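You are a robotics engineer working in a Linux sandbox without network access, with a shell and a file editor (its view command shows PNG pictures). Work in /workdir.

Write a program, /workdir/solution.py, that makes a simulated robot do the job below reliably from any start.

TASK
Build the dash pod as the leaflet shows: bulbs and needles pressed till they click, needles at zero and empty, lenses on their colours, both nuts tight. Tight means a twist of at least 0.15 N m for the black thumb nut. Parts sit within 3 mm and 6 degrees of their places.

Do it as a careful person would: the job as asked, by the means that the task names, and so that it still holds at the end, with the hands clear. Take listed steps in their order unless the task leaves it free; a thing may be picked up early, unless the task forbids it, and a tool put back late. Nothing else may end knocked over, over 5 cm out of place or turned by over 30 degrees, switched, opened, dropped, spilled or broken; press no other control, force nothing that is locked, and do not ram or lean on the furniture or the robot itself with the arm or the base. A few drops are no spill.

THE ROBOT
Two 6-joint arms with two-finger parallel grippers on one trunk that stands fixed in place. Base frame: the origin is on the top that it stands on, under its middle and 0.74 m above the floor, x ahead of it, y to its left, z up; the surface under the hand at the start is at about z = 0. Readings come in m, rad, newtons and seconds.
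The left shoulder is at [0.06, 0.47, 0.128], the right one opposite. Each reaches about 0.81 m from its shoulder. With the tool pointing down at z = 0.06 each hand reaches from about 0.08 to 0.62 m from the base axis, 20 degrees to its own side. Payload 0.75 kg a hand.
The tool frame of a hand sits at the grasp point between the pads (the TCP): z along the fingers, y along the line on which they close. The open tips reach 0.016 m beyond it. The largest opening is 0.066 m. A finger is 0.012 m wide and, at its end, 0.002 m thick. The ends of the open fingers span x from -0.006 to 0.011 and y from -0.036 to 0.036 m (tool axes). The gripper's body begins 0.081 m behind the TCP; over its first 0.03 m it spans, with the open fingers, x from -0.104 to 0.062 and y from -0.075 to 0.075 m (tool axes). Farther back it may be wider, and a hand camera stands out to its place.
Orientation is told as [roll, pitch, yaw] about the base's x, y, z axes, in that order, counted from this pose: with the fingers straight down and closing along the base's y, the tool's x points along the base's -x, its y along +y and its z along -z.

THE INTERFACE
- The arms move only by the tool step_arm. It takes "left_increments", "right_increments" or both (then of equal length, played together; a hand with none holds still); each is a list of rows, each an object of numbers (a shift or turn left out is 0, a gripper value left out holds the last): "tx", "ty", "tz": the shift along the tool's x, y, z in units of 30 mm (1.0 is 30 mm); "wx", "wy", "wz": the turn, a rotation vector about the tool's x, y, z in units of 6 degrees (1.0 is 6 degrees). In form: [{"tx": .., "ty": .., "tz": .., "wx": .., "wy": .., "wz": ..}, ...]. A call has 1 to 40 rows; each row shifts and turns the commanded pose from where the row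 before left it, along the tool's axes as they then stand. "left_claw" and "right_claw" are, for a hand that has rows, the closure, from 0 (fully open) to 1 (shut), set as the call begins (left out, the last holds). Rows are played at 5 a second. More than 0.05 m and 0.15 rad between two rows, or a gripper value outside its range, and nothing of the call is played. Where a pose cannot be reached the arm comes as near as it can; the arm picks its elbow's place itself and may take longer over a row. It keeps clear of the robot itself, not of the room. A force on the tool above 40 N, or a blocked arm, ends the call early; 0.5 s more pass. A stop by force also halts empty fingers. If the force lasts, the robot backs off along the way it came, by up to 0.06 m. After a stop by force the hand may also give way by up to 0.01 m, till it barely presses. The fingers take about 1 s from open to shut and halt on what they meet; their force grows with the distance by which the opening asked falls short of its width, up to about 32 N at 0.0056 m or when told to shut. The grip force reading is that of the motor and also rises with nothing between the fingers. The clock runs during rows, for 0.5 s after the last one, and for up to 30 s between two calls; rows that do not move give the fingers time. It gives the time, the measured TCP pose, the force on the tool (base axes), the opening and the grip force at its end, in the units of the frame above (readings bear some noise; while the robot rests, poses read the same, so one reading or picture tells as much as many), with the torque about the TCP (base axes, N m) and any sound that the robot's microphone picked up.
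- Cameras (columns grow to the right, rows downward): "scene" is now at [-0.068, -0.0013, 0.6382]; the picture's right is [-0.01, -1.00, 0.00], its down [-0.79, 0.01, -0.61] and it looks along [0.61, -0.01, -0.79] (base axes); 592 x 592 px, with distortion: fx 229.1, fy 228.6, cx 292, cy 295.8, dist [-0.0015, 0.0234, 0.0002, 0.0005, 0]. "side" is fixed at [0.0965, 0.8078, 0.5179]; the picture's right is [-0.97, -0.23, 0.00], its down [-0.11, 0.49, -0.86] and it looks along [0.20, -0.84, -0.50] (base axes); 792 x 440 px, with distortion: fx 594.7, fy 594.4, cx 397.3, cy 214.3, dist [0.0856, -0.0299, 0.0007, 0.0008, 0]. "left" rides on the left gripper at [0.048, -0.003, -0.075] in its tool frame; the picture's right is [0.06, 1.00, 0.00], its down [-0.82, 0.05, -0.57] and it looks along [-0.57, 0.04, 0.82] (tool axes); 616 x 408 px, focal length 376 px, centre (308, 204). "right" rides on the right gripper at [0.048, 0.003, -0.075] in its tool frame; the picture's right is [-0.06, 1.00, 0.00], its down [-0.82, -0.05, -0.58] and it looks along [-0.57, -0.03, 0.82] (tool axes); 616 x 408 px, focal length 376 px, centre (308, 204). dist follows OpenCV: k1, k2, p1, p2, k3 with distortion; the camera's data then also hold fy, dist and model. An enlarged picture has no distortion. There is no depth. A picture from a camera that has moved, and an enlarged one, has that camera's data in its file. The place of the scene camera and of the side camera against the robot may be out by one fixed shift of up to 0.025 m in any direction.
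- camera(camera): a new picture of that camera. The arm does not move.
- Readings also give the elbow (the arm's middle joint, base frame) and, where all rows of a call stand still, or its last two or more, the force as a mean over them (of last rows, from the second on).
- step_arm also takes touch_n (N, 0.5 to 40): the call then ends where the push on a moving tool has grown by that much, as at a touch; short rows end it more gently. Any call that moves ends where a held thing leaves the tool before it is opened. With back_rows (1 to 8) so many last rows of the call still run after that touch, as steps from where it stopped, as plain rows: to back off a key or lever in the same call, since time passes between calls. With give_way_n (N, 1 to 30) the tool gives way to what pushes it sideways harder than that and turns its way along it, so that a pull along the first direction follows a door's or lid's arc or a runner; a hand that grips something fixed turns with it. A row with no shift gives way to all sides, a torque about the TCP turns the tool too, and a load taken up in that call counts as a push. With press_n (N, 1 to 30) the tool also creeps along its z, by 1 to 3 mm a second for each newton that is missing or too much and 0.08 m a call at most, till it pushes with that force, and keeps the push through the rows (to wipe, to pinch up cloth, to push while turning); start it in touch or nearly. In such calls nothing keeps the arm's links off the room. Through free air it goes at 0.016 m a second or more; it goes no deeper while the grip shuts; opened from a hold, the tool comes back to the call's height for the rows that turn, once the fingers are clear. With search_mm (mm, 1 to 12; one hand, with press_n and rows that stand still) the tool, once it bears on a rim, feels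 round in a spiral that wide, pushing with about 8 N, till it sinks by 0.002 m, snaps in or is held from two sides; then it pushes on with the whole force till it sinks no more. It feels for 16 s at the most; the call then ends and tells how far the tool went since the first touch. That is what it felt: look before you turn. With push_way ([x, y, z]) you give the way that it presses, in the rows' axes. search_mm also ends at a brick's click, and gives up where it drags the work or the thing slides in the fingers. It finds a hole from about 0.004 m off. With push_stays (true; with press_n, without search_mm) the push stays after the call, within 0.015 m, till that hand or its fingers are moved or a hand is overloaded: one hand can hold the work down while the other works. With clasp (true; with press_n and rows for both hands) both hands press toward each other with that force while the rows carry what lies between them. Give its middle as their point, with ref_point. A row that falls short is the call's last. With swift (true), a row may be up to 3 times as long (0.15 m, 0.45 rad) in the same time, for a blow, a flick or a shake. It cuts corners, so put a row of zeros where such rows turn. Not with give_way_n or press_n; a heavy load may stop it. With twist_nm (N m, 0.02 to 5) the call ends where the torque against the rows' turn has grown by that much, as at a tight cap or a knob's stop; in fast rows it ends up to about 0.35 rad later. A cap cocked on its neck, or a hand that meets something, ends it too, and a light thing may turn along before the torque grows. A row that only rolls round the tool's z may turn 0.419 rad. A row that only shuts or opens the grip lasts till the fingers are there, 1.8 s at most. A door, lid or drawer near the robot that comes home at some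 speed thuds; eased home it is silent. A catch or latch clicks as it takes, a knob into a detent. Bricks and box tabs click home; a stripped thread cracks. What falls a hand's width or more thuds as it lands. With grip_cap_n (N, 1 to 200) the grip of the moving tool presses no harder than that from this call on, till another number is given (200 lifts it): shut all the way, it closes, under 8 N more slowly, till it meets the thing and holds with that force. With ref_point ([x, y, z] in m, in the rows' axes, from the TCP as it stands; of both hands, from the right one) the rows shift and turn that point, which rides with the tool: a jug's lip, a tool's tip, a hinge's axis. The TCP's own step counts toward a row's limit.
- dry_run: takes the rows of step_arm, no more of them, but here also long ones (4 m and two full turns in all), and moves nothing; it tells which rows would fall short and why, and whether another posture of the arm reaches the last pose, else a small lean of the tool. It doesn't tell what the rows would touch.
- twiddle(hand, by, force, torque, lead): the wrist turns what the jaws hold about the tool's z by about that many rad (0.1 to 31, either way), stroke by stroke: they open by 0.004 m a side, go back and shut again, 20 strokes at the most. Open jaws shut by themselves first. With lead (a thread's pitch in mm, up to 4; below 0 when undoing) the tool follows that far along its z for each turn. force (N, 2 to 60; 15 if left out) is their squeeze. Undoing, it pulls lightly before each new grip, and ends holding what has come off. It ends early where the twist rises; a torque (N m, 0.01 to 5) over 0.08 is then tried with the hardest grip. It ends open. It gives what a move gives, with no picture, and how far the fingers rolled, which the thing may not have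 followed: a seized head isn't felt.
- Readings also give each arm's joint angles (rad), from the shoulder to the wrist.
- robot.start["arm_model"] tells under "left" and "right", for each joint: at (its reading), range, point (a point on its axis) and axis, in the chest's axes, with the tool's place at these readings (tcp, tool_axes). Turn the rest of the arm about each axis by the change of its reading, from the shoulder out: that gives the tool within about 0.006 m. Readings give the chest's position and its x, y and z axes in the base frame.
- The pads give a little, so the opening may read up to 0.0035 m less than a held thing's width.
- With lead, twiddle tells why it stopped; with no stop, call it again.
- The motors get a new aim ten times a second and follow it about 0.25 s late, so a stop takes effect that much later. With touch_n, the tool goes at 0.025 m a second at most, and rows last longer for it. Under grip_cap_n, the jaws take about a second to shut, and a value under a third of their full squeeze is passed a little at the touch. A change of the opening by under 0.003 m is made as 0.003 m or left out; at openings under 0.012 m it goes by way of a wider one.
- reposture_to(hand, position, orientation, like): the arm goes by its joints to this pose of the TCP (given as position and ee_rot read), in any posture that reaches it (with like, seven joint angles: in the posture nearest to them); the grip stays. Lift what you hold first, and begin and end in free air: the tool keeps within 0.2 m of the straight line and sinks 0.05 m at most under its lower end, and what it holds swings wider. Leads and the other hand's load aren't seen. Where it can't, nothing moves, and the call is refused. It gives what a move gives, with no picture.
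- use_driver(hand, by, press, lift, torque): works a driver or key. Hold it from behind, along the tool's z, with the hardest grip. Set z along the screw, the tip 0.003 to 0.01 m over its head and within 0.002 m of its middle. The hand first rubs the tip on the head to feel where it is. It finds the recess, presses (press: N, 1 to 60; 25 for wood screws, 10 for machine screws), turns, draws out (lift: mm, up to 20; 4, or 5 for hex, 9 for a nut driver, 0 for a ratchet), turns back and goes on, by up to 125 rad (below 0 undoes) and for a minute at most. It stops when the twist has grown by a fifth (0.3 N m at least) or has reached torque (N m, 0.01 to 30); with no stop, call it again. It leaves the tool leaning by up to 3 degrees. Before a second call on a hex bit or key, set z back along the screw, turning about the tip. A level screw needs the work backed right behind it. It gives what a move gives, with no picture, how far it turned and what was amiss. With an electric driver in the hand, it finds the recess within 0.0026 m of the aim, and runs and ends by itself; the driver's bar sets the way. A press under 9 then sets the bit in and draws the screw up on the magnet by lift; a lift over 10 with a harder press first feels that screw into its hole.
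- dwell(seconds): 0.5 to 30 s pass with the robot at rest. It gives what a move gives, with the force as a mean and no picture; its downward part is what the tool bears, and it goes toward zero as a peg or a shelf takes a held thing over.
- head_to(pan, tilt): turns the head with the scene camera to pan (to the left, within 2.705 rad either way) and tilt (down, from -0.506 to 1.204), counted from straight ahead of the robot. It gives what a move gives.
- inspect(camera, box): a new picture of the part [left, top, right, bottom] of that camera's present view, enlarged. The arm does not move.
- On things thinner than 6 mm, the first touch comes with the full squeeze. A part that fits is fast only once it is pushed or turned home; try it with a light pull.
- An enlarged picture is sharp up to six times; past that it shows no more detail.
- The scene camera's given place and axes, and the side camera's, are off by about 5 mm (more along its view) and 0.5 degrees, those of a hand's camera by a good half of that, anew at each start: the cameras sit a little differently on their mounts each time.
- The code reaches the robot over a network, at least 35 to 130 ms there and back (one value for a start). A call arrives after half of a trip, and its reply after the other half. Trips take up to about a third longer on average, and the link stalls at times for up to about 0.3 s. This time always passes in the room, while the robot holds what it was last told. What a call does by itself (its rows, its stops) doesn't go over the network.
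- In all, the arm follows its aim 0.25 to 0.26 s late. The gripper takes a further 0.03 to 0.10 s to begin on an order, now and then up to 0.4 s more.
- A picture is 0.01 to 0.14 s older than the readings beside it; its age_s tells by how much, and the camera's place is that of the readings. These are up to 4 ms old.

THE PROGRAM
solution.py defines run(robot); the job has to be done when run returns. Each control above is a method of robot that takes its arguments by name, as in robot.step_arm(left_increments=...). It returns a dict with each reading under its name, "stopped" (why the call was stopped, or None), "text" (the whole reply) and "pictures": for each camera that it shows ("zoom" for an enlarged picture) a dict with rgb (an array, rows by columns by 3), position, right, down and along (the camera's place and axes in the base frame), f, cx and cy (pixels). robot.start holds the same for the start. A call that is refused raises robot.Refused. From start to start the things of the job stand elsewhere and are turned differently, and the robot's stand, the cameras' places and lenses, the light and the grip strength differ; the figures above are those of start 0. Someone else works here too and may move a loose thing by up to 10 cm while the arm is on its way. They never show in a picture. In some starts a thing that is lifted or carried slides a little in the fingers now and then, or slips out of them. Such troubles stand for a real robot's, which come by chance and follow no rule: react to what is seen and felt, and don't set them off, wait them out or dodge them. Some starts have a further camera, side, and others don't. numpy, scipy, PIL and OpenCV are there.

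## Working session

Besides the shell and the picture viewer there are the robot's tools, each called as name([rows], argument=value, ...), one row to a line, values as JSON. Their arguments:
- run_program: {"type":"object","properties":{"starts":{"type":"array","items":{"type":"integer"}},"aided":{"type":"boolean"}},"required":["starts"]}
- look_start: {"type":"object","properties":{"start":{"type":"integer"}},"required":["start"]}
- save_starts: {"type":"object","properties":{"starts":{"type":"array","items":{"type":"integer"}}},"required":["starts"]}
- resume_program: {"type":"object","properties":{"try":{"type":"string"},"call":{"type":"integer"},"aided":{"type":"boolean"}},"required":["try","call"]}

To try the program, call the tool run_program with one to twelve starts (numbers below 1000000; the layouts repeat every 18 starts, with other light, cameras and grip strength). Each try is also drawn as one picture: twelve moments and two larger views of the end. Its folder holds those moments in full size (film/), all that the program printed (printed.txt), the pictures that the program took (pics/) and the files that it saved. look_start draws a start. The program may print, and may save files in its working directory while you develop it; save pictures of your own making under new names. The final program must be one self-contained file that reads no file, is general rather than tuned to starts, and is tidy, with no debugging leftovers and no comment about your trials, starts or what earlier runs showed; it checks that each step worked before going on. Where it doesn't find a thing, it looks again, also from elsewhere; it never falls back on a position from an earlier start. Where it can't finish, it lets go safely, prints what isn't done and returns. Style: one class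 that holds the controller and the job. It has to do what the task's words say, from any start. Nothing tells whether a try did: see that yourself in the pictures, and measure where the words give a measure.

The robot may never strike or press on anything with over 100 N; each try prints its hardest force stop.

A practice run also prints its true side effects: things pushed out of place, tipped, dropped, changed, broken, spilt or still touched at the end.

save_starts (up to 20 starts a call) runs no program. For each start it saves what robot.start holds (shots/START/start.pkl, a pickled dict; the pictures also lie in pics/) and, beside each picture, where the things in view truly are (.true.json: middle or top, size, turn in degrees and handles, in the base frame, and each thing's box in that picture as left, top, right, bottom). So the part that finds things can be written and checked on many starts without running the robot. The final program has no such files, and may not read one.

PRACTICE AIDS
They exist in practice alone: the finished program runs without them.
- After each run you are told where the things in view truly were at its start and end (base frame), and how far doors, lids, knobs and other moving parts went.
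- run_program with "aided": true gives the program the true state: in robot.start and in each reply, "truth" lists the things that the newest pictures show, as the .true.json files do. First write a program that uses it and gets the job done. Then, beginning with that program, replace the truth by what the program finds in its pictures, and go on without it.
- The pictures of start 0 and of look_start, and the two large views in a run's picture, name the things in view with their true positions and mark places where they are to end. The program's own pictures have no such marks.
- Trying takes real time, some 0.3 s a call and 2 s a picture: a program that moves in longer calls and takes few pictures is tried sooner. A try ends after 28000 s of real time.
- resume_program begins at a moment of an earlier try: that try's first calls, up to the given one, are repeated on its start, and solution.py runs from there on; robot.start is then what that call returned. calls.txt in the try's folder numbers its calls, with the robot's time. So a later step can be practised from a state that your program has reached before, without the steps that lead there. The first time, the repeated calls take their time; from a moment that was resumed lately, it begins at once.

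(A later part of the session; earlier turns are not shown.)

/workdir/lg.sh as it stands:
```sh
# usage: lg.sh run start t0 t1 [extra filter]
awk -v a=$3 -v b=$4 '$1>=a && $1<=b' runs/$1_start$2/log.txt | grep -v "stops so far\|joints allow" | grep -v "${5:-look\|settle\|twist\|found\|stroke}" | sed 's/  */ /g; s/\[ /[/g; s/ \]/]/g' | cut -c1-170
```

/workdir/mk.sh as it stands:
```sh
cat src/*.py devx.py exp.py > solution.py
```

```bash
cd /workdir && cat devx.py exp.py; sh mk.sh
```

```text
import zlib,resource,pickle,time,os,json
np.set_printoptions(precision=2,suppress=True,linewidth=200)
MR=np.array([1,1,1,1e3,1e3,1e3]); DG=np.array([1,1,1,57.3,57.3,57.3])
ORG={s:o for ss,o in (((0,7,10,14),(350,-10)),((1,2,13,16),(350,-60)),((4,6,8),(350,40)),((3,11),(350,90)),((9,17),(250,-10)),((12,),(300,-10)),((5,),(300,40)),((15,),(300,40))) for s in ss}
def overlay(view,kind,pose,H,size=300):
    e=shown_edges(view,kind,pose,H); c=project(view,carry(pose,kind.skin)); s=np.ptp(c,axis=0).max()*1.5+20; lo=(c.min(0)+c.max(0))/2-s/2; sc=size/s
    im=cv2.warpAffine((255*(view.image[:,:,::-1]/255)**.8).astype(np.uint8),np.array([[sc,0,-lo[0]*sc],[0,sc,-lo[1]*sc]]),(size,size),flags=cv2.INTER_CUBIC)
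    for a in (project(view,e[:,:3])-lo)*sc: cv2.circle(im,tuple((a*16).astype(int).tolist()),8,(0,255,0),-1,cv2.LINE_AA,4)
    return im
def pack(v): return dict(vars(v),image=cv2.imencode('.jpg',v.image.round().astype(np.uint8),[1,97])[1],covered=cv2.imencode('.png',v.covered)[1],sighting=None)
def unpack(d): return Record(**dict(d,image=cv2.imdecode(d['image'],1).astype(np.float32),covered=cv2.imdecode(d['covered'],0)))
class Dev(DashPodBuilder):
    keep=False
    def __init__(s,robot):
        s.st=int(os.getcwd().split('start')[-1]); s.log=[]; s.t0=time.time(); s.f=open('log.txt','w'); s.n=0; os.makedirs('ov',exist_ok=True)
        if 'left' not in robot.start.get('pictures',{}):
            robot.start['pictures']={c:robot.camera(camera=c)['pictures'][c] for c in('left','right')}
        super().__init__(robot)
    def p(s,*a): print('%.0f'%s.reply['time'],*a,file=s.f,flush=True)
    def take_in(s,reply):
        super().take_in(reply)
        x={k:v for k,v in reply.items() if not k.startswith(('left_','right_','chest','head','left j','right j')) and k not in('time','text','pictures','truth','arm_model') and v and k!='arm_model'}
        x={k:v for k,v in x.items() if k not in('arm_model','stops so far') and 'joints allow' not in k}
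        if x: s.p('   REPLY',x)
    def note(s,tag,*a):
        if not isinstance(tag,str):
            view,expected=a; s.p('   look',tag.name,'share %.2f'%view.share,gap(expected,view.pose)*MR); return
        if tag in('refit','grip','seat'):
            part,views,fit,old,spread=a; pose,share=fit.pose,fit.share; M=shift(*part.kind.middle); s.n+=1
            if s.keep or share<.5: s.log.append(dict(kind='fit',n=s.n,tag=tag,name=part.kind.name,views=[pack(v) for v in views],H=zlib.compress(s.heights.astype(np.float16).tobytes(),1),old=old,new=pose,spread=spread,truth=s.near(part,pose)))
            im=np.hstack([overlay(v,part.kind,pose,s.heights,240) for v in views]); cv2.putText(im,'%d %s %.2f'%(s.n,tag,share),(3,30),0,.5,(0,0,255),1); cv2.imwrite('ov/%03d.jpg'%s.n,im)
            s.p(tag,'#%d'%s.n,part.kind.name,'s%.2f l%.2f c%.2f'%(share,fit.last,fit.colour),[len(shown_edges(v,part.kind,pose,s.heights)) for v in views],'moved',(gap(old@M,pose@M)*DG).round(1),'at',pose[:3,3].round(1),s.err(part,pose))
        elif tag=='found':
            part,view,fit=a; s.n+=1; im=overlay(view,part.kind,fit.pose,s.heights); cv2.putText(im,'%d found %.2f %.2f'%(s.n,fit.share,fit.colour),(3,14),0,.5,(0,0,255),1); cv2.imwrite('ov/%03d.jpg'%s.n,im)
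            s.p('found #%d'%s.n,part.kind.name,carry(fit.pose,part.kind.middle[None])[0],'lean %.0f share %.2f col %.2f'%(np.degrees(np.arccos(np.clip(fit.pose[2,2],-1,1))),fit.share,fit.colour))
        elif tag in('at grasp','closed'): s.p(tag,gap(a[1],s.tool(a[0]))*DG,'w %.1f'%a[0].width,'F',a[0].force)
        elif tag in('over','pushed'): s.log.append(dict(kind='push',tag=tag,F=a[3:],**{k:getattr(a[0],k) for k in('side','q','aim_q','force','torque')})); s.p(tag,*a[3:],gap(a[2],s.tool(a[0])@a[1].grip)*DG,'w %.1f'%a[0].width,'F',a[0].force)
        else:
            s.p(tag,*a)
            if tag=='TROUBLE' and isinstance(a[0],(ValueError,cv2.error)):
                import traceback; s.p('EXC',traceback.format_exc())
    last={}
    def listen(s,r):
        super().listen(r)
        if r.get('heard') and s.snapping: s.p('   REPLY cam',r['heard'])
        tr=r.get('truth')
        if s.snapping: s.last=(tr['things'] if isinstance(tr,dict) else tr) or []
    snapping=False
    def snap(s,*a):
        s.snapping=True; r=super().snap(*a); s.snapping=False; return r
    def near(s,part,pose):
        names={'bulb':'dash bulb','nut':'black thumb nut','cover':'dash pod cover'}; n=names.get(part.kind.name,part.kind.name.replace(' lens',' lamp lens'))
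        c=carry(pose,part.kind.middle[None])[0]
        return min((dict(c=np.array(t['centre'])*1e3-np.r_[ORG[s.st%18],0],tilt=t.get('tilt'),yaw=t.get('yaw')) for t in s.last if t['name']==n),key=lambda t:np.linalg.norm(t['c']-c),default=None)
    def err(s,part,pose):
        t=s.near(part,pose)
        if not t: return ''
        e=carry(pose,part.kind.middle[None])[0]-t['c']
        return 'err %s tilt %.0f/%s yaw %.0f/%s%s'%(e.round(1),np.degrees(np.arccos(np.clip(pose[2,2],-1,1))),t['tilt'],np.degrees(np.arctan2(pose[1,0],pose[0,0])),t['yaw'],' BAD'*int(np.linalg.norm(e)>2.5))
    def truth(s):
        tr=s.robot.camera(camera='scene')['truth']; tr=tr['things'] if isinstance(tr,dict) else tr
        for t in tr: t['c']=np.array(t['centre'])*1e3-np.r_[ORG[s.st%18],0]
        return tr
    def mount(s,part):
        s.p('=====',part.kind.name); super().mount(part); M=shift(*part.kind.middle); s.p('DONE',part.kind.name,gap(part.seat@M,part.pose@M)*DG,'real %.0f cpu %.0f'%(time.time()-s.t0,time.process_time()))
    def panorama(s):
        v=super().panorama()
        if s.head is None and s.last: pickle.dump(dict(packed=pack(v),base=s.arms[0].base,truth=s.truth()),open('pano.pkl','wb'))
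        cv2.imwrite('ov/pano_%04d.jpg'%s.reply['time'],cv2.resize(v.image[:,:,::-1].astype(np.uint8),None,fx=.6,fy=.6,interpolation=cv2.INTER_AREA)); return v
    def save(s): pickle.dump(s.log,open('log.pkl','wb'))
    def dump(s):
        s.take_in(s.robot.dwell(seconds=0.5)); s.p('DUMP',s.reply['time'])
        d=dict(arms=[dict(vars(a),held=[p is a.held for p in s.parts]) for a in s.arms],other={k:v for k,v in vars(s).items() if k in('ground','scene','leaflet','head')},parts=[{k:v for k,v in vars(p).items() if k not in('kind','seat')} for p in s.parts])
        d['other']['ground']=s.ground.astype(np.float16)
        import gzip; pickle.dump(d,gzip.open('st_%.1f.pkl'%s.reply['time'],'wb',1))
    def load(s):
        import glob,gzip
        f=min(sorted(glob.glob('/workdir/runs/*_start%d/st_*.pkl'%s.st))[::-1],key=lambda f:abs(float(f.split('st_')[-1][:-4])-s.reply['time'])); s.p('LOAD',f); d=pickle.load(gzip.open(f,'rb')); vars(s).update(d['other']); s.ground=s.ground.astype(np.float32)
        for a,b in zip(s.arms+s.parts,d['arms']+d['parts']): vars(a).update(b)
        for a in s.arms: a.held=next((p for p,h in zip(s.parts,a.held) if h),None)
        s.remap()
    def begin(s):
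        if s.robot.start['time']>5: return s.load()
        s.get_ready()
        s.dump()
    def tr(s,part):
        names={'bulb':'dash bulb','nut':'black thumb nut','cover':'dash pod cover'}; n=names.get(part.kind.name,part.kind.name.replace(' lens',' lamp lens'))
        c=carry(part.seat if part.pose is None else part.pose,part.kind.middle[None])[0]
        t=min((t for t in s.truth() if t['name']==n),key=lambda t:np.linalg.norm(t['c']-c),default=None)
        s.p('TRUTH',n,*((t['c'],t['tilt'],t['yaw']) if t else ()),'clicked',part.clicked)
    def follow(s,arm,path,*a,**k):
        q0=arm.q; super().follow(arm,path,*a,**k)
        s.log.append(dict(kind='follow',side=arm.side,q0=q0,path=np.array(path)[-8:],q=arm.q,aim_q=arm.aim_q,force=arm.force,t=s.reply['time'],held=arm.held and arm.held.kind.name))
class Drop(Dev):
    drops=0
    def swing(s,arm,goal):
        if not hasattr(s,'rng'): s.rng=np.random.default_rng(s.st)
        if arm.held is not None and s.drops<5 and s.rng.uniform()<0.2:
            path=s.route(arm,arm.q,goal)
            if path is not None:
                s.drops+=1; s.follow(arm,path[:1+s.rng.integers(len(path))]); s.p('DROP',arm.held.kind.name,(s.tool(arm)@arm.held.grip)[:3,3])
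                s.jaws(arm,min(66,arm.width+12),rows=4); s.jaws(arm,0,rows=4); raise RuntimeError('DROPPED '+arm.held.kind.name)
        super().swing(arm,goal)
class Head(Dev):
    first=True
    def find_bench(s):
        global fit_camera
        if not s.first: return super().find_bench()
        s.first=False; F=fit_camera; fit_camera=lambda *a:(0.,None)
        try: return super().find_bench()
        finally: fit_camera=F
def run(robot):
    d=(Drop if 200<=int(os.getcwd().split('start')[-1])<400 else Head if os.getcwd().endswith('start136') else Dev)(robot); d.keep=True
    try: d.build()
    finally: d.p('END real %.0f cpu %.0f'%(time.time()-d.t0,time.process_time()),'rss',resource.getrusage(0).ru_maxrss//1000); d.save()
```

run_program(starts=[153,171,189,161,179,155], aided=true)

```text
start 153: the program ran to its end; ended at 1832 s after 1083 calls; force stops 0; side effects: none; picture: runs/050_start153/film.png
truly, at the start (base frame, m): green lamp lens middle [0.265, 0.251, 0.027], turned 66.0 degrees; blue lamp lens middle [0.215, 0.15, 0.027], turned -90.0 degrees; red lamp lens middle [0.287, 0.312, 0.027], turned -104.0 degrees; orange lamp lens middle [0.215, 0.202, 0.027], turned -90.0 degrees; speedometer middle [0.291, 0.162, 0.027], turned -134.0 degrees; fuel gauge middle [0.361, 0.341, 0.027], turned 135.0 degrees; dash pod cover middle [0.311, -0.248, 0.034], turned -90.0 degrees; dash bulb middle [0.103, 0.336, 0.006], turned 8.0 degrees; dash bulb middle [0.12, 0.236, 0.018], turned 54.0 degrees; dash bulb middle [0.175, 0.185, 0.018], turned 55.0 degrees; dash bulb middle [0.099, 0.173, 0.006], turned 155.0 degrees; dash bulb middle [0.15, 0.135, 0.025], turned -90.0 degrees; long needle middle [0.149, -0.174, 0.017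], turned -90.0 degrees; short needle middle [0.189, -0.199, 0.017], turned 96.0 degrees; black thumb nut middle [0.139, -0.346, 0.019], turned 180.0 degrees; black thumb nut middle [0.207, -0.269, 0.019], turned 9.0 degrees
truly, at the end (base frame, m): green lamp lens middle [0.222, 0.04, 0.041], turned -88.0 degrees; blue lamp lens middle [0.222, 0.006, 0.041], turned 146.0 degrees; red lamp lens middle [0.223, -0.027, 0.041], turned 78.0 degrees; orange lamp lens middle [0.223, -0.061, 0.041], turned 137.0 degrees; speedometer middle [0.276, 0.019, 0.041], turned -89.0 degrees; fuel gauge middle [0.282, -0.063, 0.041], turned -90.0 degrees; dash pod cover middle [0.26, -0.011, 0.06], turned -90.0 degrees; dash bulb middle [0.222, 0.04, 0.039], turned 144.0 degrees; dash bulb middle [0.255, -0.028, 0.039], turned 165.0 degrees; dash bulb middle [0.222, -0.028, 0.039], turned 179.0 degrees; dash bulb middle [0.222, 0.006, 0.039], turned 16.0 degrees; dash bulb middle [0.222, -0.062, 0.039], turned -106.0 degrees; long needle middle [0.27, 0.022, 0.055], turned -90.0 degrees; short needle middle [0.282, -0.056, 0.055], turned -90.0 degrees; black thumb nut middle [0.275, -0.107, 0.072], turned -134.0 degrees; black thumb nut middle [0.275, 0.085, 0.072], turned -15.0 degrees
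Trouble: the hand does not get to the bulb
The dash pod is built.

start 171: the program ran to its end; ended at 1771 s after 1074 calls; force stops 0; side effects: none; picture: runs/050_start171/film.png
truly, at the start (base frame, m): green lamp lens middle [0.265, 0.251, 0.027], turned 66.0 degrees; blue lamp lens middle [0.215, 0.15, 0.027], turned -90.0 degrees; red lamp lens middle [0.287, 0.312, 0.027], turned -104.0 degrees; orange lamp lens middle [0.215, 0.202, 0.027], turned -90.0 degrees; speedometer middle [0.291, 0.162, 0.027], turned -134.0 degrees; fuel gauge middle [0.361, 0.341, 0.027], turned 135.0 degrees; dash pod cover middle [0.311, -0.248, 0.034], turned -90.0 degrees; dash bulb middle [0.103, 0.336, 0.006], turned 8.0 degrees; dash bulb middle [0.12, 0.236, 0.018], turned 54.0 degrees; dash bulb middle [0.175, 0.185, 0.018], turned 55.0 degrees; dash bulb middle [0.099, 0.173, 0.006], turned 155.0 degrees; dash bulb middle [0.15, 0.135, 0.025], turned -90.0 degrees; long needle middle [0.149, -0.174, 0.017], turned -90.0 degrees; short needle middle [0.189, -0.199, 0.017], turned 96.0 degrees; black thumb nut middle [0.139, -0.346, 0.019], turned 180.0 degrees; black thumb nut middle [0.207, -0.269, 0.019], turned 9.0 degrees
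truly, at the end (base frame, m): green lamp lens middle [0.222, 0.04, 0.041], turned 116.0 degrees; blue lamp lens middle [0.223, 0.006, 0.041], turned -53.0 degrees; red lamp lens middle [0.223, -0.028, 0.041], turned -103.0 degrees; orange lamp lens middle [0.222, -0.062, 0.041], turned 111.0 degrees; speedometer middle [0.276, 0.018, 0.041], turned -90.0 degrees; fuel gauge middle [0.281, -0.063, 0.041], turned -91.0 degrees; dash pod cover middle [0.26, -0.011, 0.06], turned -90.0 degrees; dash bulb middle [0.222, 0.041, 0.039], turned 30.0 degrees; dash bulb middle [0.255, -0.028, 0.039], turned 120.0 degrees; dash bulb middle [0.222, -0.028, 0.039], turned 164.0 degrees; dash bulb middle [0.222, 0.007, 0.039], turned 17.0 degrees; dash bulb middle [0.222, -0.061, 0.039], turned 108.0 degrees; long needle middle [0.27, 0.021, 0.055], turned -90.0 degrees; short needle middle [0.282, -0.056, 0.055], turned -91.0 degrees; black thumb nut middle [0.275, -0.107, 0.072], turned 110.0 degrees; black thumb nut middle [0.275, 0.085, 0.072], turned -63.0 degrees
Trouble: the right arm was stopped: stopped in row 5 (right hand): the held thing left the tool; the commanded pose is now the measured one
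The dash pod is built.

start 189: the program ran to its end; ended at 1656 s after 1025 calls; force stops 0; side effects: none; picture: runs/050_start189/film.png
truly, at the start (base frame, m): green lamp lens middle [0.265, 0.251, 0.027], turned 66.0 degrees; blue lamp lens middle [0.215, 0.15, 0.027], turned -90.0 degrees; red lamp lens middle [0.287, 0.312, 0.027], turned -104.0 degrees; orange lamp lens middle [0.215, 0.202, 0.027], turned -90.0 degrees; speedometer middle [0.291, 0.162, 0.027], turned -134.0 degrees; fuel gauge middle [0.361, 0.341, 0.027], turned 135.0 degrees; dash pod cover middle [0.311, -0.248, 0.034], turned -90.0 degrees; dash bulb middle [0.103, 0.336, 0.006], turned 8.0 degrees; dash bulb middle [0.12, 0.236, 0.018], turned 54.0 degrees; dash bulb middle [0.175, 0.185, 0.018], turned 55.0 degrees; dash bulb middle [0.099, 0.173, 0.006], turned 155.0 degrees; dash bulb middle [0.15, 0.135, 0.025], turned -90.0 degrees; long needle middle [0.149, -0.174, 0.017], turned -90.0 degrees; short needle middle [0.189, -0.199, 0.017], turned 96.0 degrees; black thumb nut middle [0.139, -0.346, 0.019], turned 180.0 degrees; black thumb nut middle [0.207, -0.269, 0.019], turned 9.0 degrees
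truly, at the end (base frame, m): green lamp lens middle [0.223, 0.041, 0.041], turned 68.0 degrees; blue lamp lens middle [0.223, 0.007, 0.041], turned 0.0 degrees; red lamp lens middle [0.222, -0.027, 0.041], turned 93.0 degrees; orange lamp lens middle [0.223, -0.061, 0.041], turned -66.0 degrees; speedometer middle [0.276, 0.018, 0.041], turned -90.0 degrees; fuel gauge middle [0.281, -0.063, 0.041], turned -91.0 degrees; dash pod cover middle [0.261, -0.01, 0.06], turned -90.0 degrees; dash bulb middle [0.223, 0.041, 0.039], turned 120.0 degrees; dash bulb middle [0.255, -0.027, 0.039], turned 165.0 degrees; dash bulb middle [0.222, -0.027, 0.039], turned -179.0 degrees; dash bulb middle [0.222, -0.061, 0.039], turned -121.0 degrees; long needle middle [0.27, 0.021, 0.055], turned -89.0 degrees; short needle middle [0.281, -0.055, 0.055], turned -91.0 degrees; black thumb nut middle [0.275, -0.106, 0.072], turned -43.0 degrees; black thumb nut middle [0.276, 0.086, 0.072], turned -34.0 degrees
The dash pod is built.

start 161: the program ran to its end; ended at 908 s after 672 calls; force stops 0; side effects: none; picture: runs/050_start161/film.png
truly, at the start (base frame, m): green lamp lens middle [0.266, 0.253, 0.027], turned -165.0 degrees; blue lamp lens middle [0.191, 0.138, 0.027], turned 32.0 degrees; red lamp lens middle [0.222, 0.36, 0.015], turned -60.0 degrees; orange lamp lens middle [0.215, 0.202, 0.027], turned -90.0 degrees; speedometer middle [0.351, 0.212, 0.027], turned 176.0 degrees; fuel gauge middle [0.409, 0.335, 0.021], turned 73.0 degrees; dash pod cover middle [0.311, -0.248, 0.034], turned -90.0 degrees; dash bulb middle [0.16, 0.372, 0.006], turned 175.0 degrees; dash bulb middle [0.078, 0.306, 0.006], turned -133.0 degrees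; dash bulb middle [0.092, 0.157, 0.006], turned -167.0 degrees; dash bulb middle [0.15, 0.175, 0.025], turned -90.0 degrees; dash bulb middle [0.113, 0.114, 0.018], turned 61.0 degrees; long needle middle [0.137, -0.166, 0.017], turned 85.0 degrees; short needle middle [0.174, -0.23, 0.017], turned 81.0 degrees; black thumb nut middle [0.124, -0.274, 0.019], turned -154.0 degrees; black thumb nut middle [0.229, -0.303, 0.019], turned -92.0 degrees
truly, at the end (base frame, m): green lamp lens middle [0.266, 0.253, 0.027], turned -165.0 degrees; blue lamp lens middle [0.191, 0.138, 0.027], turned 32.0 degrees; red lamp lens middle [0.222, 0.36, 0.015], turned -60.0 degrees; orange lamp lens middle [0.215, 0.202, 0.027], turned -90.0 degrees; speedometer middle [0.351, 0.212, 0.027], turned 176.0 degrees; fuel gauge middle [0.409, 0.335, 0.021], turned 73.0 degrees; dash pod cover middle [0.311, -0.248, 0.034], turned -90.0 degrees; dash bulb middle [0.165, 0.379, 0.006], turned -163.0 degrees; dash bulb middle [0.223, -0.027, 0.039], turned -136.0 degrees; dash bulb middle [0.223, 0.006, 0.039], turned -134.0 degrees; dash bulb middle [0.223, -0.061, 0.039], turned 48.0 degrees; dash bulb middle [0.256, -0.027, 0.039], turned 75.0 degrees; long needle middle [0.137, -0.166, 0.017], turned 85.0 degrees; short needle middle [0.174, -0.23, 0.017], turned 81.0 degrees; black thumb nut middle [0.124, -0.274, 0.019], turned -154.0 degrees; black thumb nut middle [0.229, -0.303, 0.019], turned -92.0 degrees
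Trouble: the bulb has slid in the hand
Trouble: the bulb is not where it was
Trouble: the bulb is not where it was
Trouble: the bulb is not where it was
Trouble: the bulb is not where it was
Trouble: the bulb is not where it was
Trouble: the bulb is not where it was
Trouble: the bulb is not where it was
Trouble: the bulb is not where it was
Trouble: the bulb is not where it was
Trouble: the bulb is not where it was
Trouble: the bulb is not where it was
Trouble: the bulb is not where it was
Not done: bulb, orange lens, red lens, blue lens, green lens, fuel gauge, speedometer, short needle, long needle, cover, nut, nut

start 179: the program ran to its end; ended at 1484 s after 944 calls; force stops 0; side effects: none; picture: runs/050_start179/film.png
truly, at the start (base frame, m): green lamp lens middle [0.266, 0.253, 0.027], turned -165.0 degrees; blue lamp lens middle [0.191, 0.138, 0.027], turned 32.0 degrees; red lamp lens middle [0.222, 0.36, 0.015], turned -60.0 degrees; orange lamp lens middle [0.215, 0.202, 0.027], turned -90.0 degrees; speedometer middle [0.351, 0.212, 0.027], turned 176.0 degrees; fuel gauge middle [0.409, 0.335, 0.021], turned 73.0 degrees; dash pod cover middle [0.311, -0.248, 0.034], turned -90.0 degrees; dash bulb middle [0.16, 0.372, 0.006], turned 175.0 degrees; dash bulb middle [0.078, 0.306, 0.006], turned -133.0 degrees; dash bulb middle [0.092, 0.157, 0.006], turned -167.0 degrees; dash bulb middle [0.15, 0.175, 0.025], turned -90.0 degrees; dash bulb middle [0.113, 0.114, 0.018], turned 61.0 degrees; long needle middle [0.137, -0.166, 0.017], turned 85.0 degrees; short needle middle [0.174, -0.23, 0.017], turned 81.0 degrees; black thumb nut middle [0.124, -0.274, 0.019], turned -154.0 degrees; black thumb nut middle [0.229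, -0.303, 0.019], turned -92.0 degrees
truly, at the end (base frame, m): green lamp lens middle [0.223, 0.041, 0.041], turned -143.0 degrees; blue lamp lens middle [0.223, 0.006, 0.041], turned 125.0 degrees; red lamp lens middle [0.222, -0.027, 0.041], turned -52.0 degrees; orange lamp lens middle [0.223, -0.061, 0.041], turned 145.0 degrees; speedometer middle [0.276, 0.018, 0.041], turned -90.0 degrees; fuel gauge middle [0.281, -0.063, 0.041], turned -90.0 degrees; dash pod cover middle [0.26, -0.011, 0.06], turned -90.0 degrees; dash bulb middle [0.255, -0.027, 0.039], turned -162.0 degrees; dash bulb middle [0.222, 0.006, 0.039], turned 57.0 degrees; dash bulb middle [0.223, 0.041, 0.039], turned 12.0 degrees; dash bulb middle [0.222, -0.061, 0.039], turned -157.0 degrees; dash bulb middle [0.222, -0.027, 0.039], turned -166.0 degrees; long needle middle [0.27, 0.021, 0.055], turned -90.0 degrees; short needle middle [0.281, -0.056, 0.055], turned -90.0 degrees; black thumb nut middle [0.275, -0.106, 0.072], turned -101.0 degrees; black thumb nut middle [0.276, 0.086, 0.072], turned -157.0 degrees
Trouble: the bulb has slid in the hand
The dash pod is built.

start 155: the program ran to its end; ended at 1699 s after 1011 calls; force stops 0; side effects: none; picture: runs/050_start155/film.png
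truly, at the start (base frame, m): green lamp lens middle [0.32, 0.392, 0.027], turned -47.0 degrees; blue lamp lens middle [0.315, 0.25, 0.027], turned -90.0 degrees; red lamp lens middle [0.291, 0.467, 0.01], turned 0.0 degrees; orange lamp lens middle [0.357, 0.339, 0.027], turned -175.0 degrees; speedometer middle [0.381, 0.263, 0.027], turned -22.0 degrees; fuel gauge middle [0.505, 0.405, 0.021], turned -93.0 degrees; dash pod cover middle [0.411, -0.148, 0.034], turned -90.0 degrees; dash bulb middle [0.245, 0.433, 0.018], turned -37.0 degrees; dash bulb middle [0.276, 0.377, 0.018], turned -45.0 degrees; dash bulb middle [0.165, 0.35, 0.006], turned 146.0 degrees; dash bulb middle [0.273, 0.311, 0.018], turned 40.0 degrees; dash bulb middle [0.227, 0.277, 0.018], turned 23.0 degrees; long needle middle [0.216, -0.067, 0.017], turned -26.0 degrees; short needle middle [0.277, -0.147, 0.017], turned -162.0 degrees; black thumb nut middle [0.212, -0.184, 0.019], turned -150.0 degrees; black thumb nut middle [0.312, -0.233, 0.019], turned 136.0 degrees
truly, at the end (base frame, m): green lamp lens middle [0.323, 0.141, 0.041], turned -38.0 degrees; blue lamp lens middle [0.323, 0.107, 0.041], turned -13.0 degrees; red lamp lens middle [0.323, 0.073, 0.041], turned 60.0 degrees; orange lamp lens middle [0.322, 0.039, 0.041], turned -76.0 degrees; speedometer middle [0.375, 0.119, 0.041], turned -90.0 degrees; fuel gauge middle [0.382, 0.037, 0.041], turned -91.0 degrees; dash pod cover middle [0.361, 0.089, 0.06], turned -90.0 degrees; dash bulb middle [0.322, 0.039, 0.039], turned 30.0 degrees; dash bulb middle [0.322, 0.073, 0.039], turned 164.0 degrees; dash bulb middle [0.355, 0.073, 0.039], turned 105.0 degrees; dash bulb middle [0.323, 0.141, 0.039], turned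 -134.0 degrees; dash bulb middle [0.322, 0.107, 0.039], turned 76.0 degrees; long needle middle [0.369, 0.122, 0.055], turned -89.0 degrees; short needle middle [0.382, 0.044, 0.055], turned -90.0 degrees; black thumb nut middle [0.375, -0.006, 0.072], turned -105.0 degrees; black thumb nut middle [0.376, 0.186, 0.072], turned -117.0 degrees
Trouble: the nut is not where it was
The dash pod is built.
```

```bash
cd /workdir && grep -n "=====\|TROUBLE" runs/050_start161/log.txt | head -20; sh lg.sh 050 161 380 640 'settle\|found.*\(lens\|gauge\|speed\|needle\|nut\|cover\)' | tail -70
```

```text
1:0 ===== bulb
71:211 ===== bulb
107:297 ===== bulb
124:336 TROUBLE the bulb has slid in the hand
143:365 ===== bulb
177:457 ===== bulb
216:540 ===== bulb
239:580 TROUBLE the bulb is not where it was
253:593 ===== bulb
257:608 TROUBLE the bulb is not where it was
271:621 ===== bulb
275:636 TROUBLE the bulb is not where it was
289:649 ===== bulb
293:664 TROUBLE the bulb is not where it was
307:678 ===== bulb
311:692 TROUBLE the bulb is not where it was
325:705 ===== bulb
329:720 TROUBLE the bulb is not where it was
343:734 ===== bulb
347:749 TROUBLE the bulb is not where it was
421 look left share 0.83 [0.11 0.07 0.1 0.43 0.19 0.12]
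427 seat #60 bulb s0.80 l0.76 c0.66 [109, 99] moved [0.1 -0.3 1.3 0.2 0.6 0.] at [-27. -17.3 28.3] err [0.1 -0.3 0.5] tilt 1/0 yaw 0/-136.0
435 look right share 0.93 [-0.01 0.07 -0.51 -0.33 -0.01 0.38]
437 look right share 0.90 [-0.16 0.12 0.2 -0.38 -0.28 0.11]
445 press 6 [-0.39 1.37 1.01 0.21 -0.18 0.08] [-0.7 1.8 14.3]
446 press 11 [-0.43 1.19 1.01 0.24 0. 0.15] [0.6 3.5 18.2]
448 REPLY {'heard': 'snap'}
448 press 16 [-0.63 0.77 -0.28 0.24 0. 0.15] [0.6 -0.5 20.5]
451 look right share 0.91 [0.11 0.05 -0.03 -0.3 -0.29 0.3]
457 seat #61 bulb s0.84 l0.83 c0.74 [105, 97] moved [-0. -0. 0. -0. 0. 0.] at [-27. -17. 27.] err [-0. -0. 0.2] tilt 0/0 yaw 0/-136.0
457 DONE bulb [-0.01 -0.03 0.03 -0.03 0.03 0.01] real 399 cpu 43
457 ===== bulb
457 grasp bulb left lean -52 cost 6.2 
465 look left share 0.85 [0.04 -0.13 -0.01 -0.12 -0.06 -0.03]
465 refit #62 bulb s0.85 l0.89 c0.91 [127, 136] moved [3.3 5.5 -8.7 -13.9 -179.2 0.3] at [-89.4 393.8 5.6] err [-0.4 -0.3 -0.2] tilt 89/90 yaw -116/175.0
465 grasp bulb left lean 90 cost 41.9 
471 look left share 0.81 [1.17 -0.44 -1.56 1.56 -0.24 -0.68]
471 refit #63 bulb s0.81 l0.84 c0.93 [212, 155] moved [0.4 0.2 -0.4 -0.8 -0.3 -0.9] at [-155.1 155.2 5.7] err [0.2 0.1 -0.3] tilt 90/90 yaw -116/-167.0
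475 look left share 0.72 [0.15 -0.17 -0.54 -3.21 0.84 2.46]
475 refit #64 bulb s0.88 l0.88 c0.91 [0, 145] moved [-0. -0. 0. -0.1 -0. 0.1] at [-155.1 155.2 5.7] err [0.1 0.1 -0.3] tilt 90/90 yaw -81/-167.0
479 closed [-0.39 0.7 -1. 0.17 0.23 0.28] w 10.3 F [-0.24 -1.91 3.08]
482 look left share 0.77 [0.01 0.1 -0.22 0.94 0.04 -0.82]
482 grip #65 bulb s0.77 l0.77 c0.47 [0, 85] moved [0. 0.1 -0. 0.3 0.1 0.] at [-154.9 155.8 35.3] err [0.4 -0.3 0.4] tilt 89/90 yaw -81/-168.0
482 station [-83.86 85.85 17.85] [-0.97 0.24 0.] True
486 look left share 0.90 [-0.1 0.13 0.31 -0.64 0.85 0.01]
494 tumble lean 38 cost 5.6
499 look left share 0.53 [-0.22 -0.08 -0.1 -0.38 -0.08 0.08]
499 refit #66 bulb s0.87 l0.90 c0.73 [64, 100] moved [1. -0.1 -0.5 -0.1 0.3 0.6] at [-83.7 86.9 17.5] err [-0.6 0.7 -0.4] tilt 90/90 yaw 21/-104.0
503 closed [0.63 0.14 -0.25 -0.01 -0.08 -0.23] w 10.3 F [-0.72 -0.81 3.52]
506 look left share 0.66 [0.25 -0.01 0.2 -0.04 -1.76 1.3]
506 grip #67 bulb s0.89 l0.97 c0.67 [55, 38] moved [-0. 0. 0. 0.1 0.5 0.] at [-83.3 88.9 46.5] err [-0.1 -0.2 -0.3] tilt 89/90 yaw -11/-105.0
511 look left share 0.83 [-0.1 0.17 0.14 -0.3 -0.55 0.04]
511 grip #68 bulb s0.64 l0.71 c0.78 [44, 38] moved [-0.1 -0. 0. 0.3 -0.6 0.] at [-28.2 17.1 58.1] err [-0.3 0.2 0.3] tilt 0/0 yaw 30/-135.0
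514 look left share 0.82 [-0.17 -0.04 -0.19 0.61 -1.89 -0.19]
514 grip #69 bulb s0.71 l0.71 c0.77 [44, 38] moved [-0. -0. -0.1 0.2 -0.4 0.] at [-27.6 17.4 40.7] err [0.4 0.3 -0.1] tilt 0/0 yaw 30/-134.0
524 peck [0.21 -0.25 -1.56 0.2 -0.19 -0.1] [-0.71 -0.01 0.] [0. 0. 0.] [-2. 3.5 3.3]
526 pushed 3 [-0.14 -0.01 1.37 -0.23 0.16 0.21] w 10.3 F [-1.9 3.9 8.5]
527 pushed 7 [0.07 -0.22 1.26 -0.22 0.13 0.32] w 10.3 F [-1.5 3. 13.9]
528 pushed 11 [0.05 -0.25 0.09 -0.21 0.14 0.3] w 10.3 F [2.4 -2. 18.6]
530 look left share 0.84 [0.05 0.13 0.23 0.49 -0.64 0.33]
530 grip #70 bulb s0.67 l0.70 c0.65 [30, 38] moved [0.1 0. 0.1 -0.1 0.2 -0.] at [-27. 16.6 27.2] err [0.1 -0.3 0.4] tilt 1/1 yaw 30/-134.0
532 REPLY {'heard': 'snap'}
534 look left share 0.93 [-0.16 0.17 -0.01 0. -0.71 -0.4]
540 seat #71 bulb s0.84 l0.80 c0.73 [107, 100] moved [0.2 -0.3 0.7 0.2 -0.2 -0.2] at [-26.8 16.7 27.7] err [0.2 0.7 0.9] tilt 0/0 yaw -0/-134.0
540 DONE bulb [0.15 -0.32 0.73 0.18 -0.25 -0.21] real 472 cpu 50
540 ===== bulb
540 grasp bulb left lean 0 cost inf 
540 rake left [-99.57 368.95 3.9] [0.99 0.15 -0.]
548 look left share 0.00 [0. 0. 0. 0. 0. 0.]
548 refit #72 bulb s0.81 l0.81 c0.87 [134, 124] moved [-0.1 -0.4 0.5 0.5 -0.1 0.7] at [-89.6 393.4 6.2] err [-0.5 -0.7 0.3] tilt 90/90 yaw 94/175.0
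566 slide [-0.02 0.09 0. 0. 0. -0.18]
566 found #81 bulb [-88.75 383.08 15.17] lean 90 share 0.87 col 0.82
566 grasp bulb left lean -52 cost 6.4 
580 look left share 0.00 [0. 0. 0. 0. 0. 0.]
580 refit #85 bulb s0.41 l0.02 c0.38 [151, 157] moved [0.1 -0. 0. -0. -0. -0.1] at [-92.4 394.7 15.2] err [-3.7 -6. 9.2] tilt 90/90 yaw -71/-163.0 BAD
580 TROUBLE the bulb is not where it was
593 slide [-0.01 0. 0. 0. 0. -0.04]
593 found #94 bulb [-88.71 383.08 15.19] lean 90 share 0.87 col 0.81
593 ===== bulb
593 grasp bulb left lean 45 cost 7.5 
608 look left share 0.00 [0. 0. 0. 0. 0. 0.]
608 refit #98 bulb s0.52 l0.14 c0.29 [148, 99] moved [0.2 -0.2 -0. -2.3 -0.6 -1.6] at [-91.8 394.6 14.7] err [-3.5 -6.1 9.2] tilt 88/90 yaw 103/-163.0 BAD
608 TROUBLE the bulb is not where it was
621 slide [-0. -0. 0. 0. 0. 0.]
621 found #107 bulb [-88.72 383.09 15.17] lean 90 share 0.87 col 0.81
621 ===== bulb
621 grasp bulb left lean -52 cost 10.7 
636 look left share 0.00 [0. 0. 0. 0. 0. 0.]
636 refit #111 bulb s0.40 l0.03 c0.41 [151, 156] moved [0.3 -0. -0. -0.7 -0.1 -2.1] at [-91.8 394.8 15.1] err [-3.5 -6. 9.2] tilt 90/90 yaw 96/-163.0 BAD
636 TROUBLE the bulb is not where it was
```

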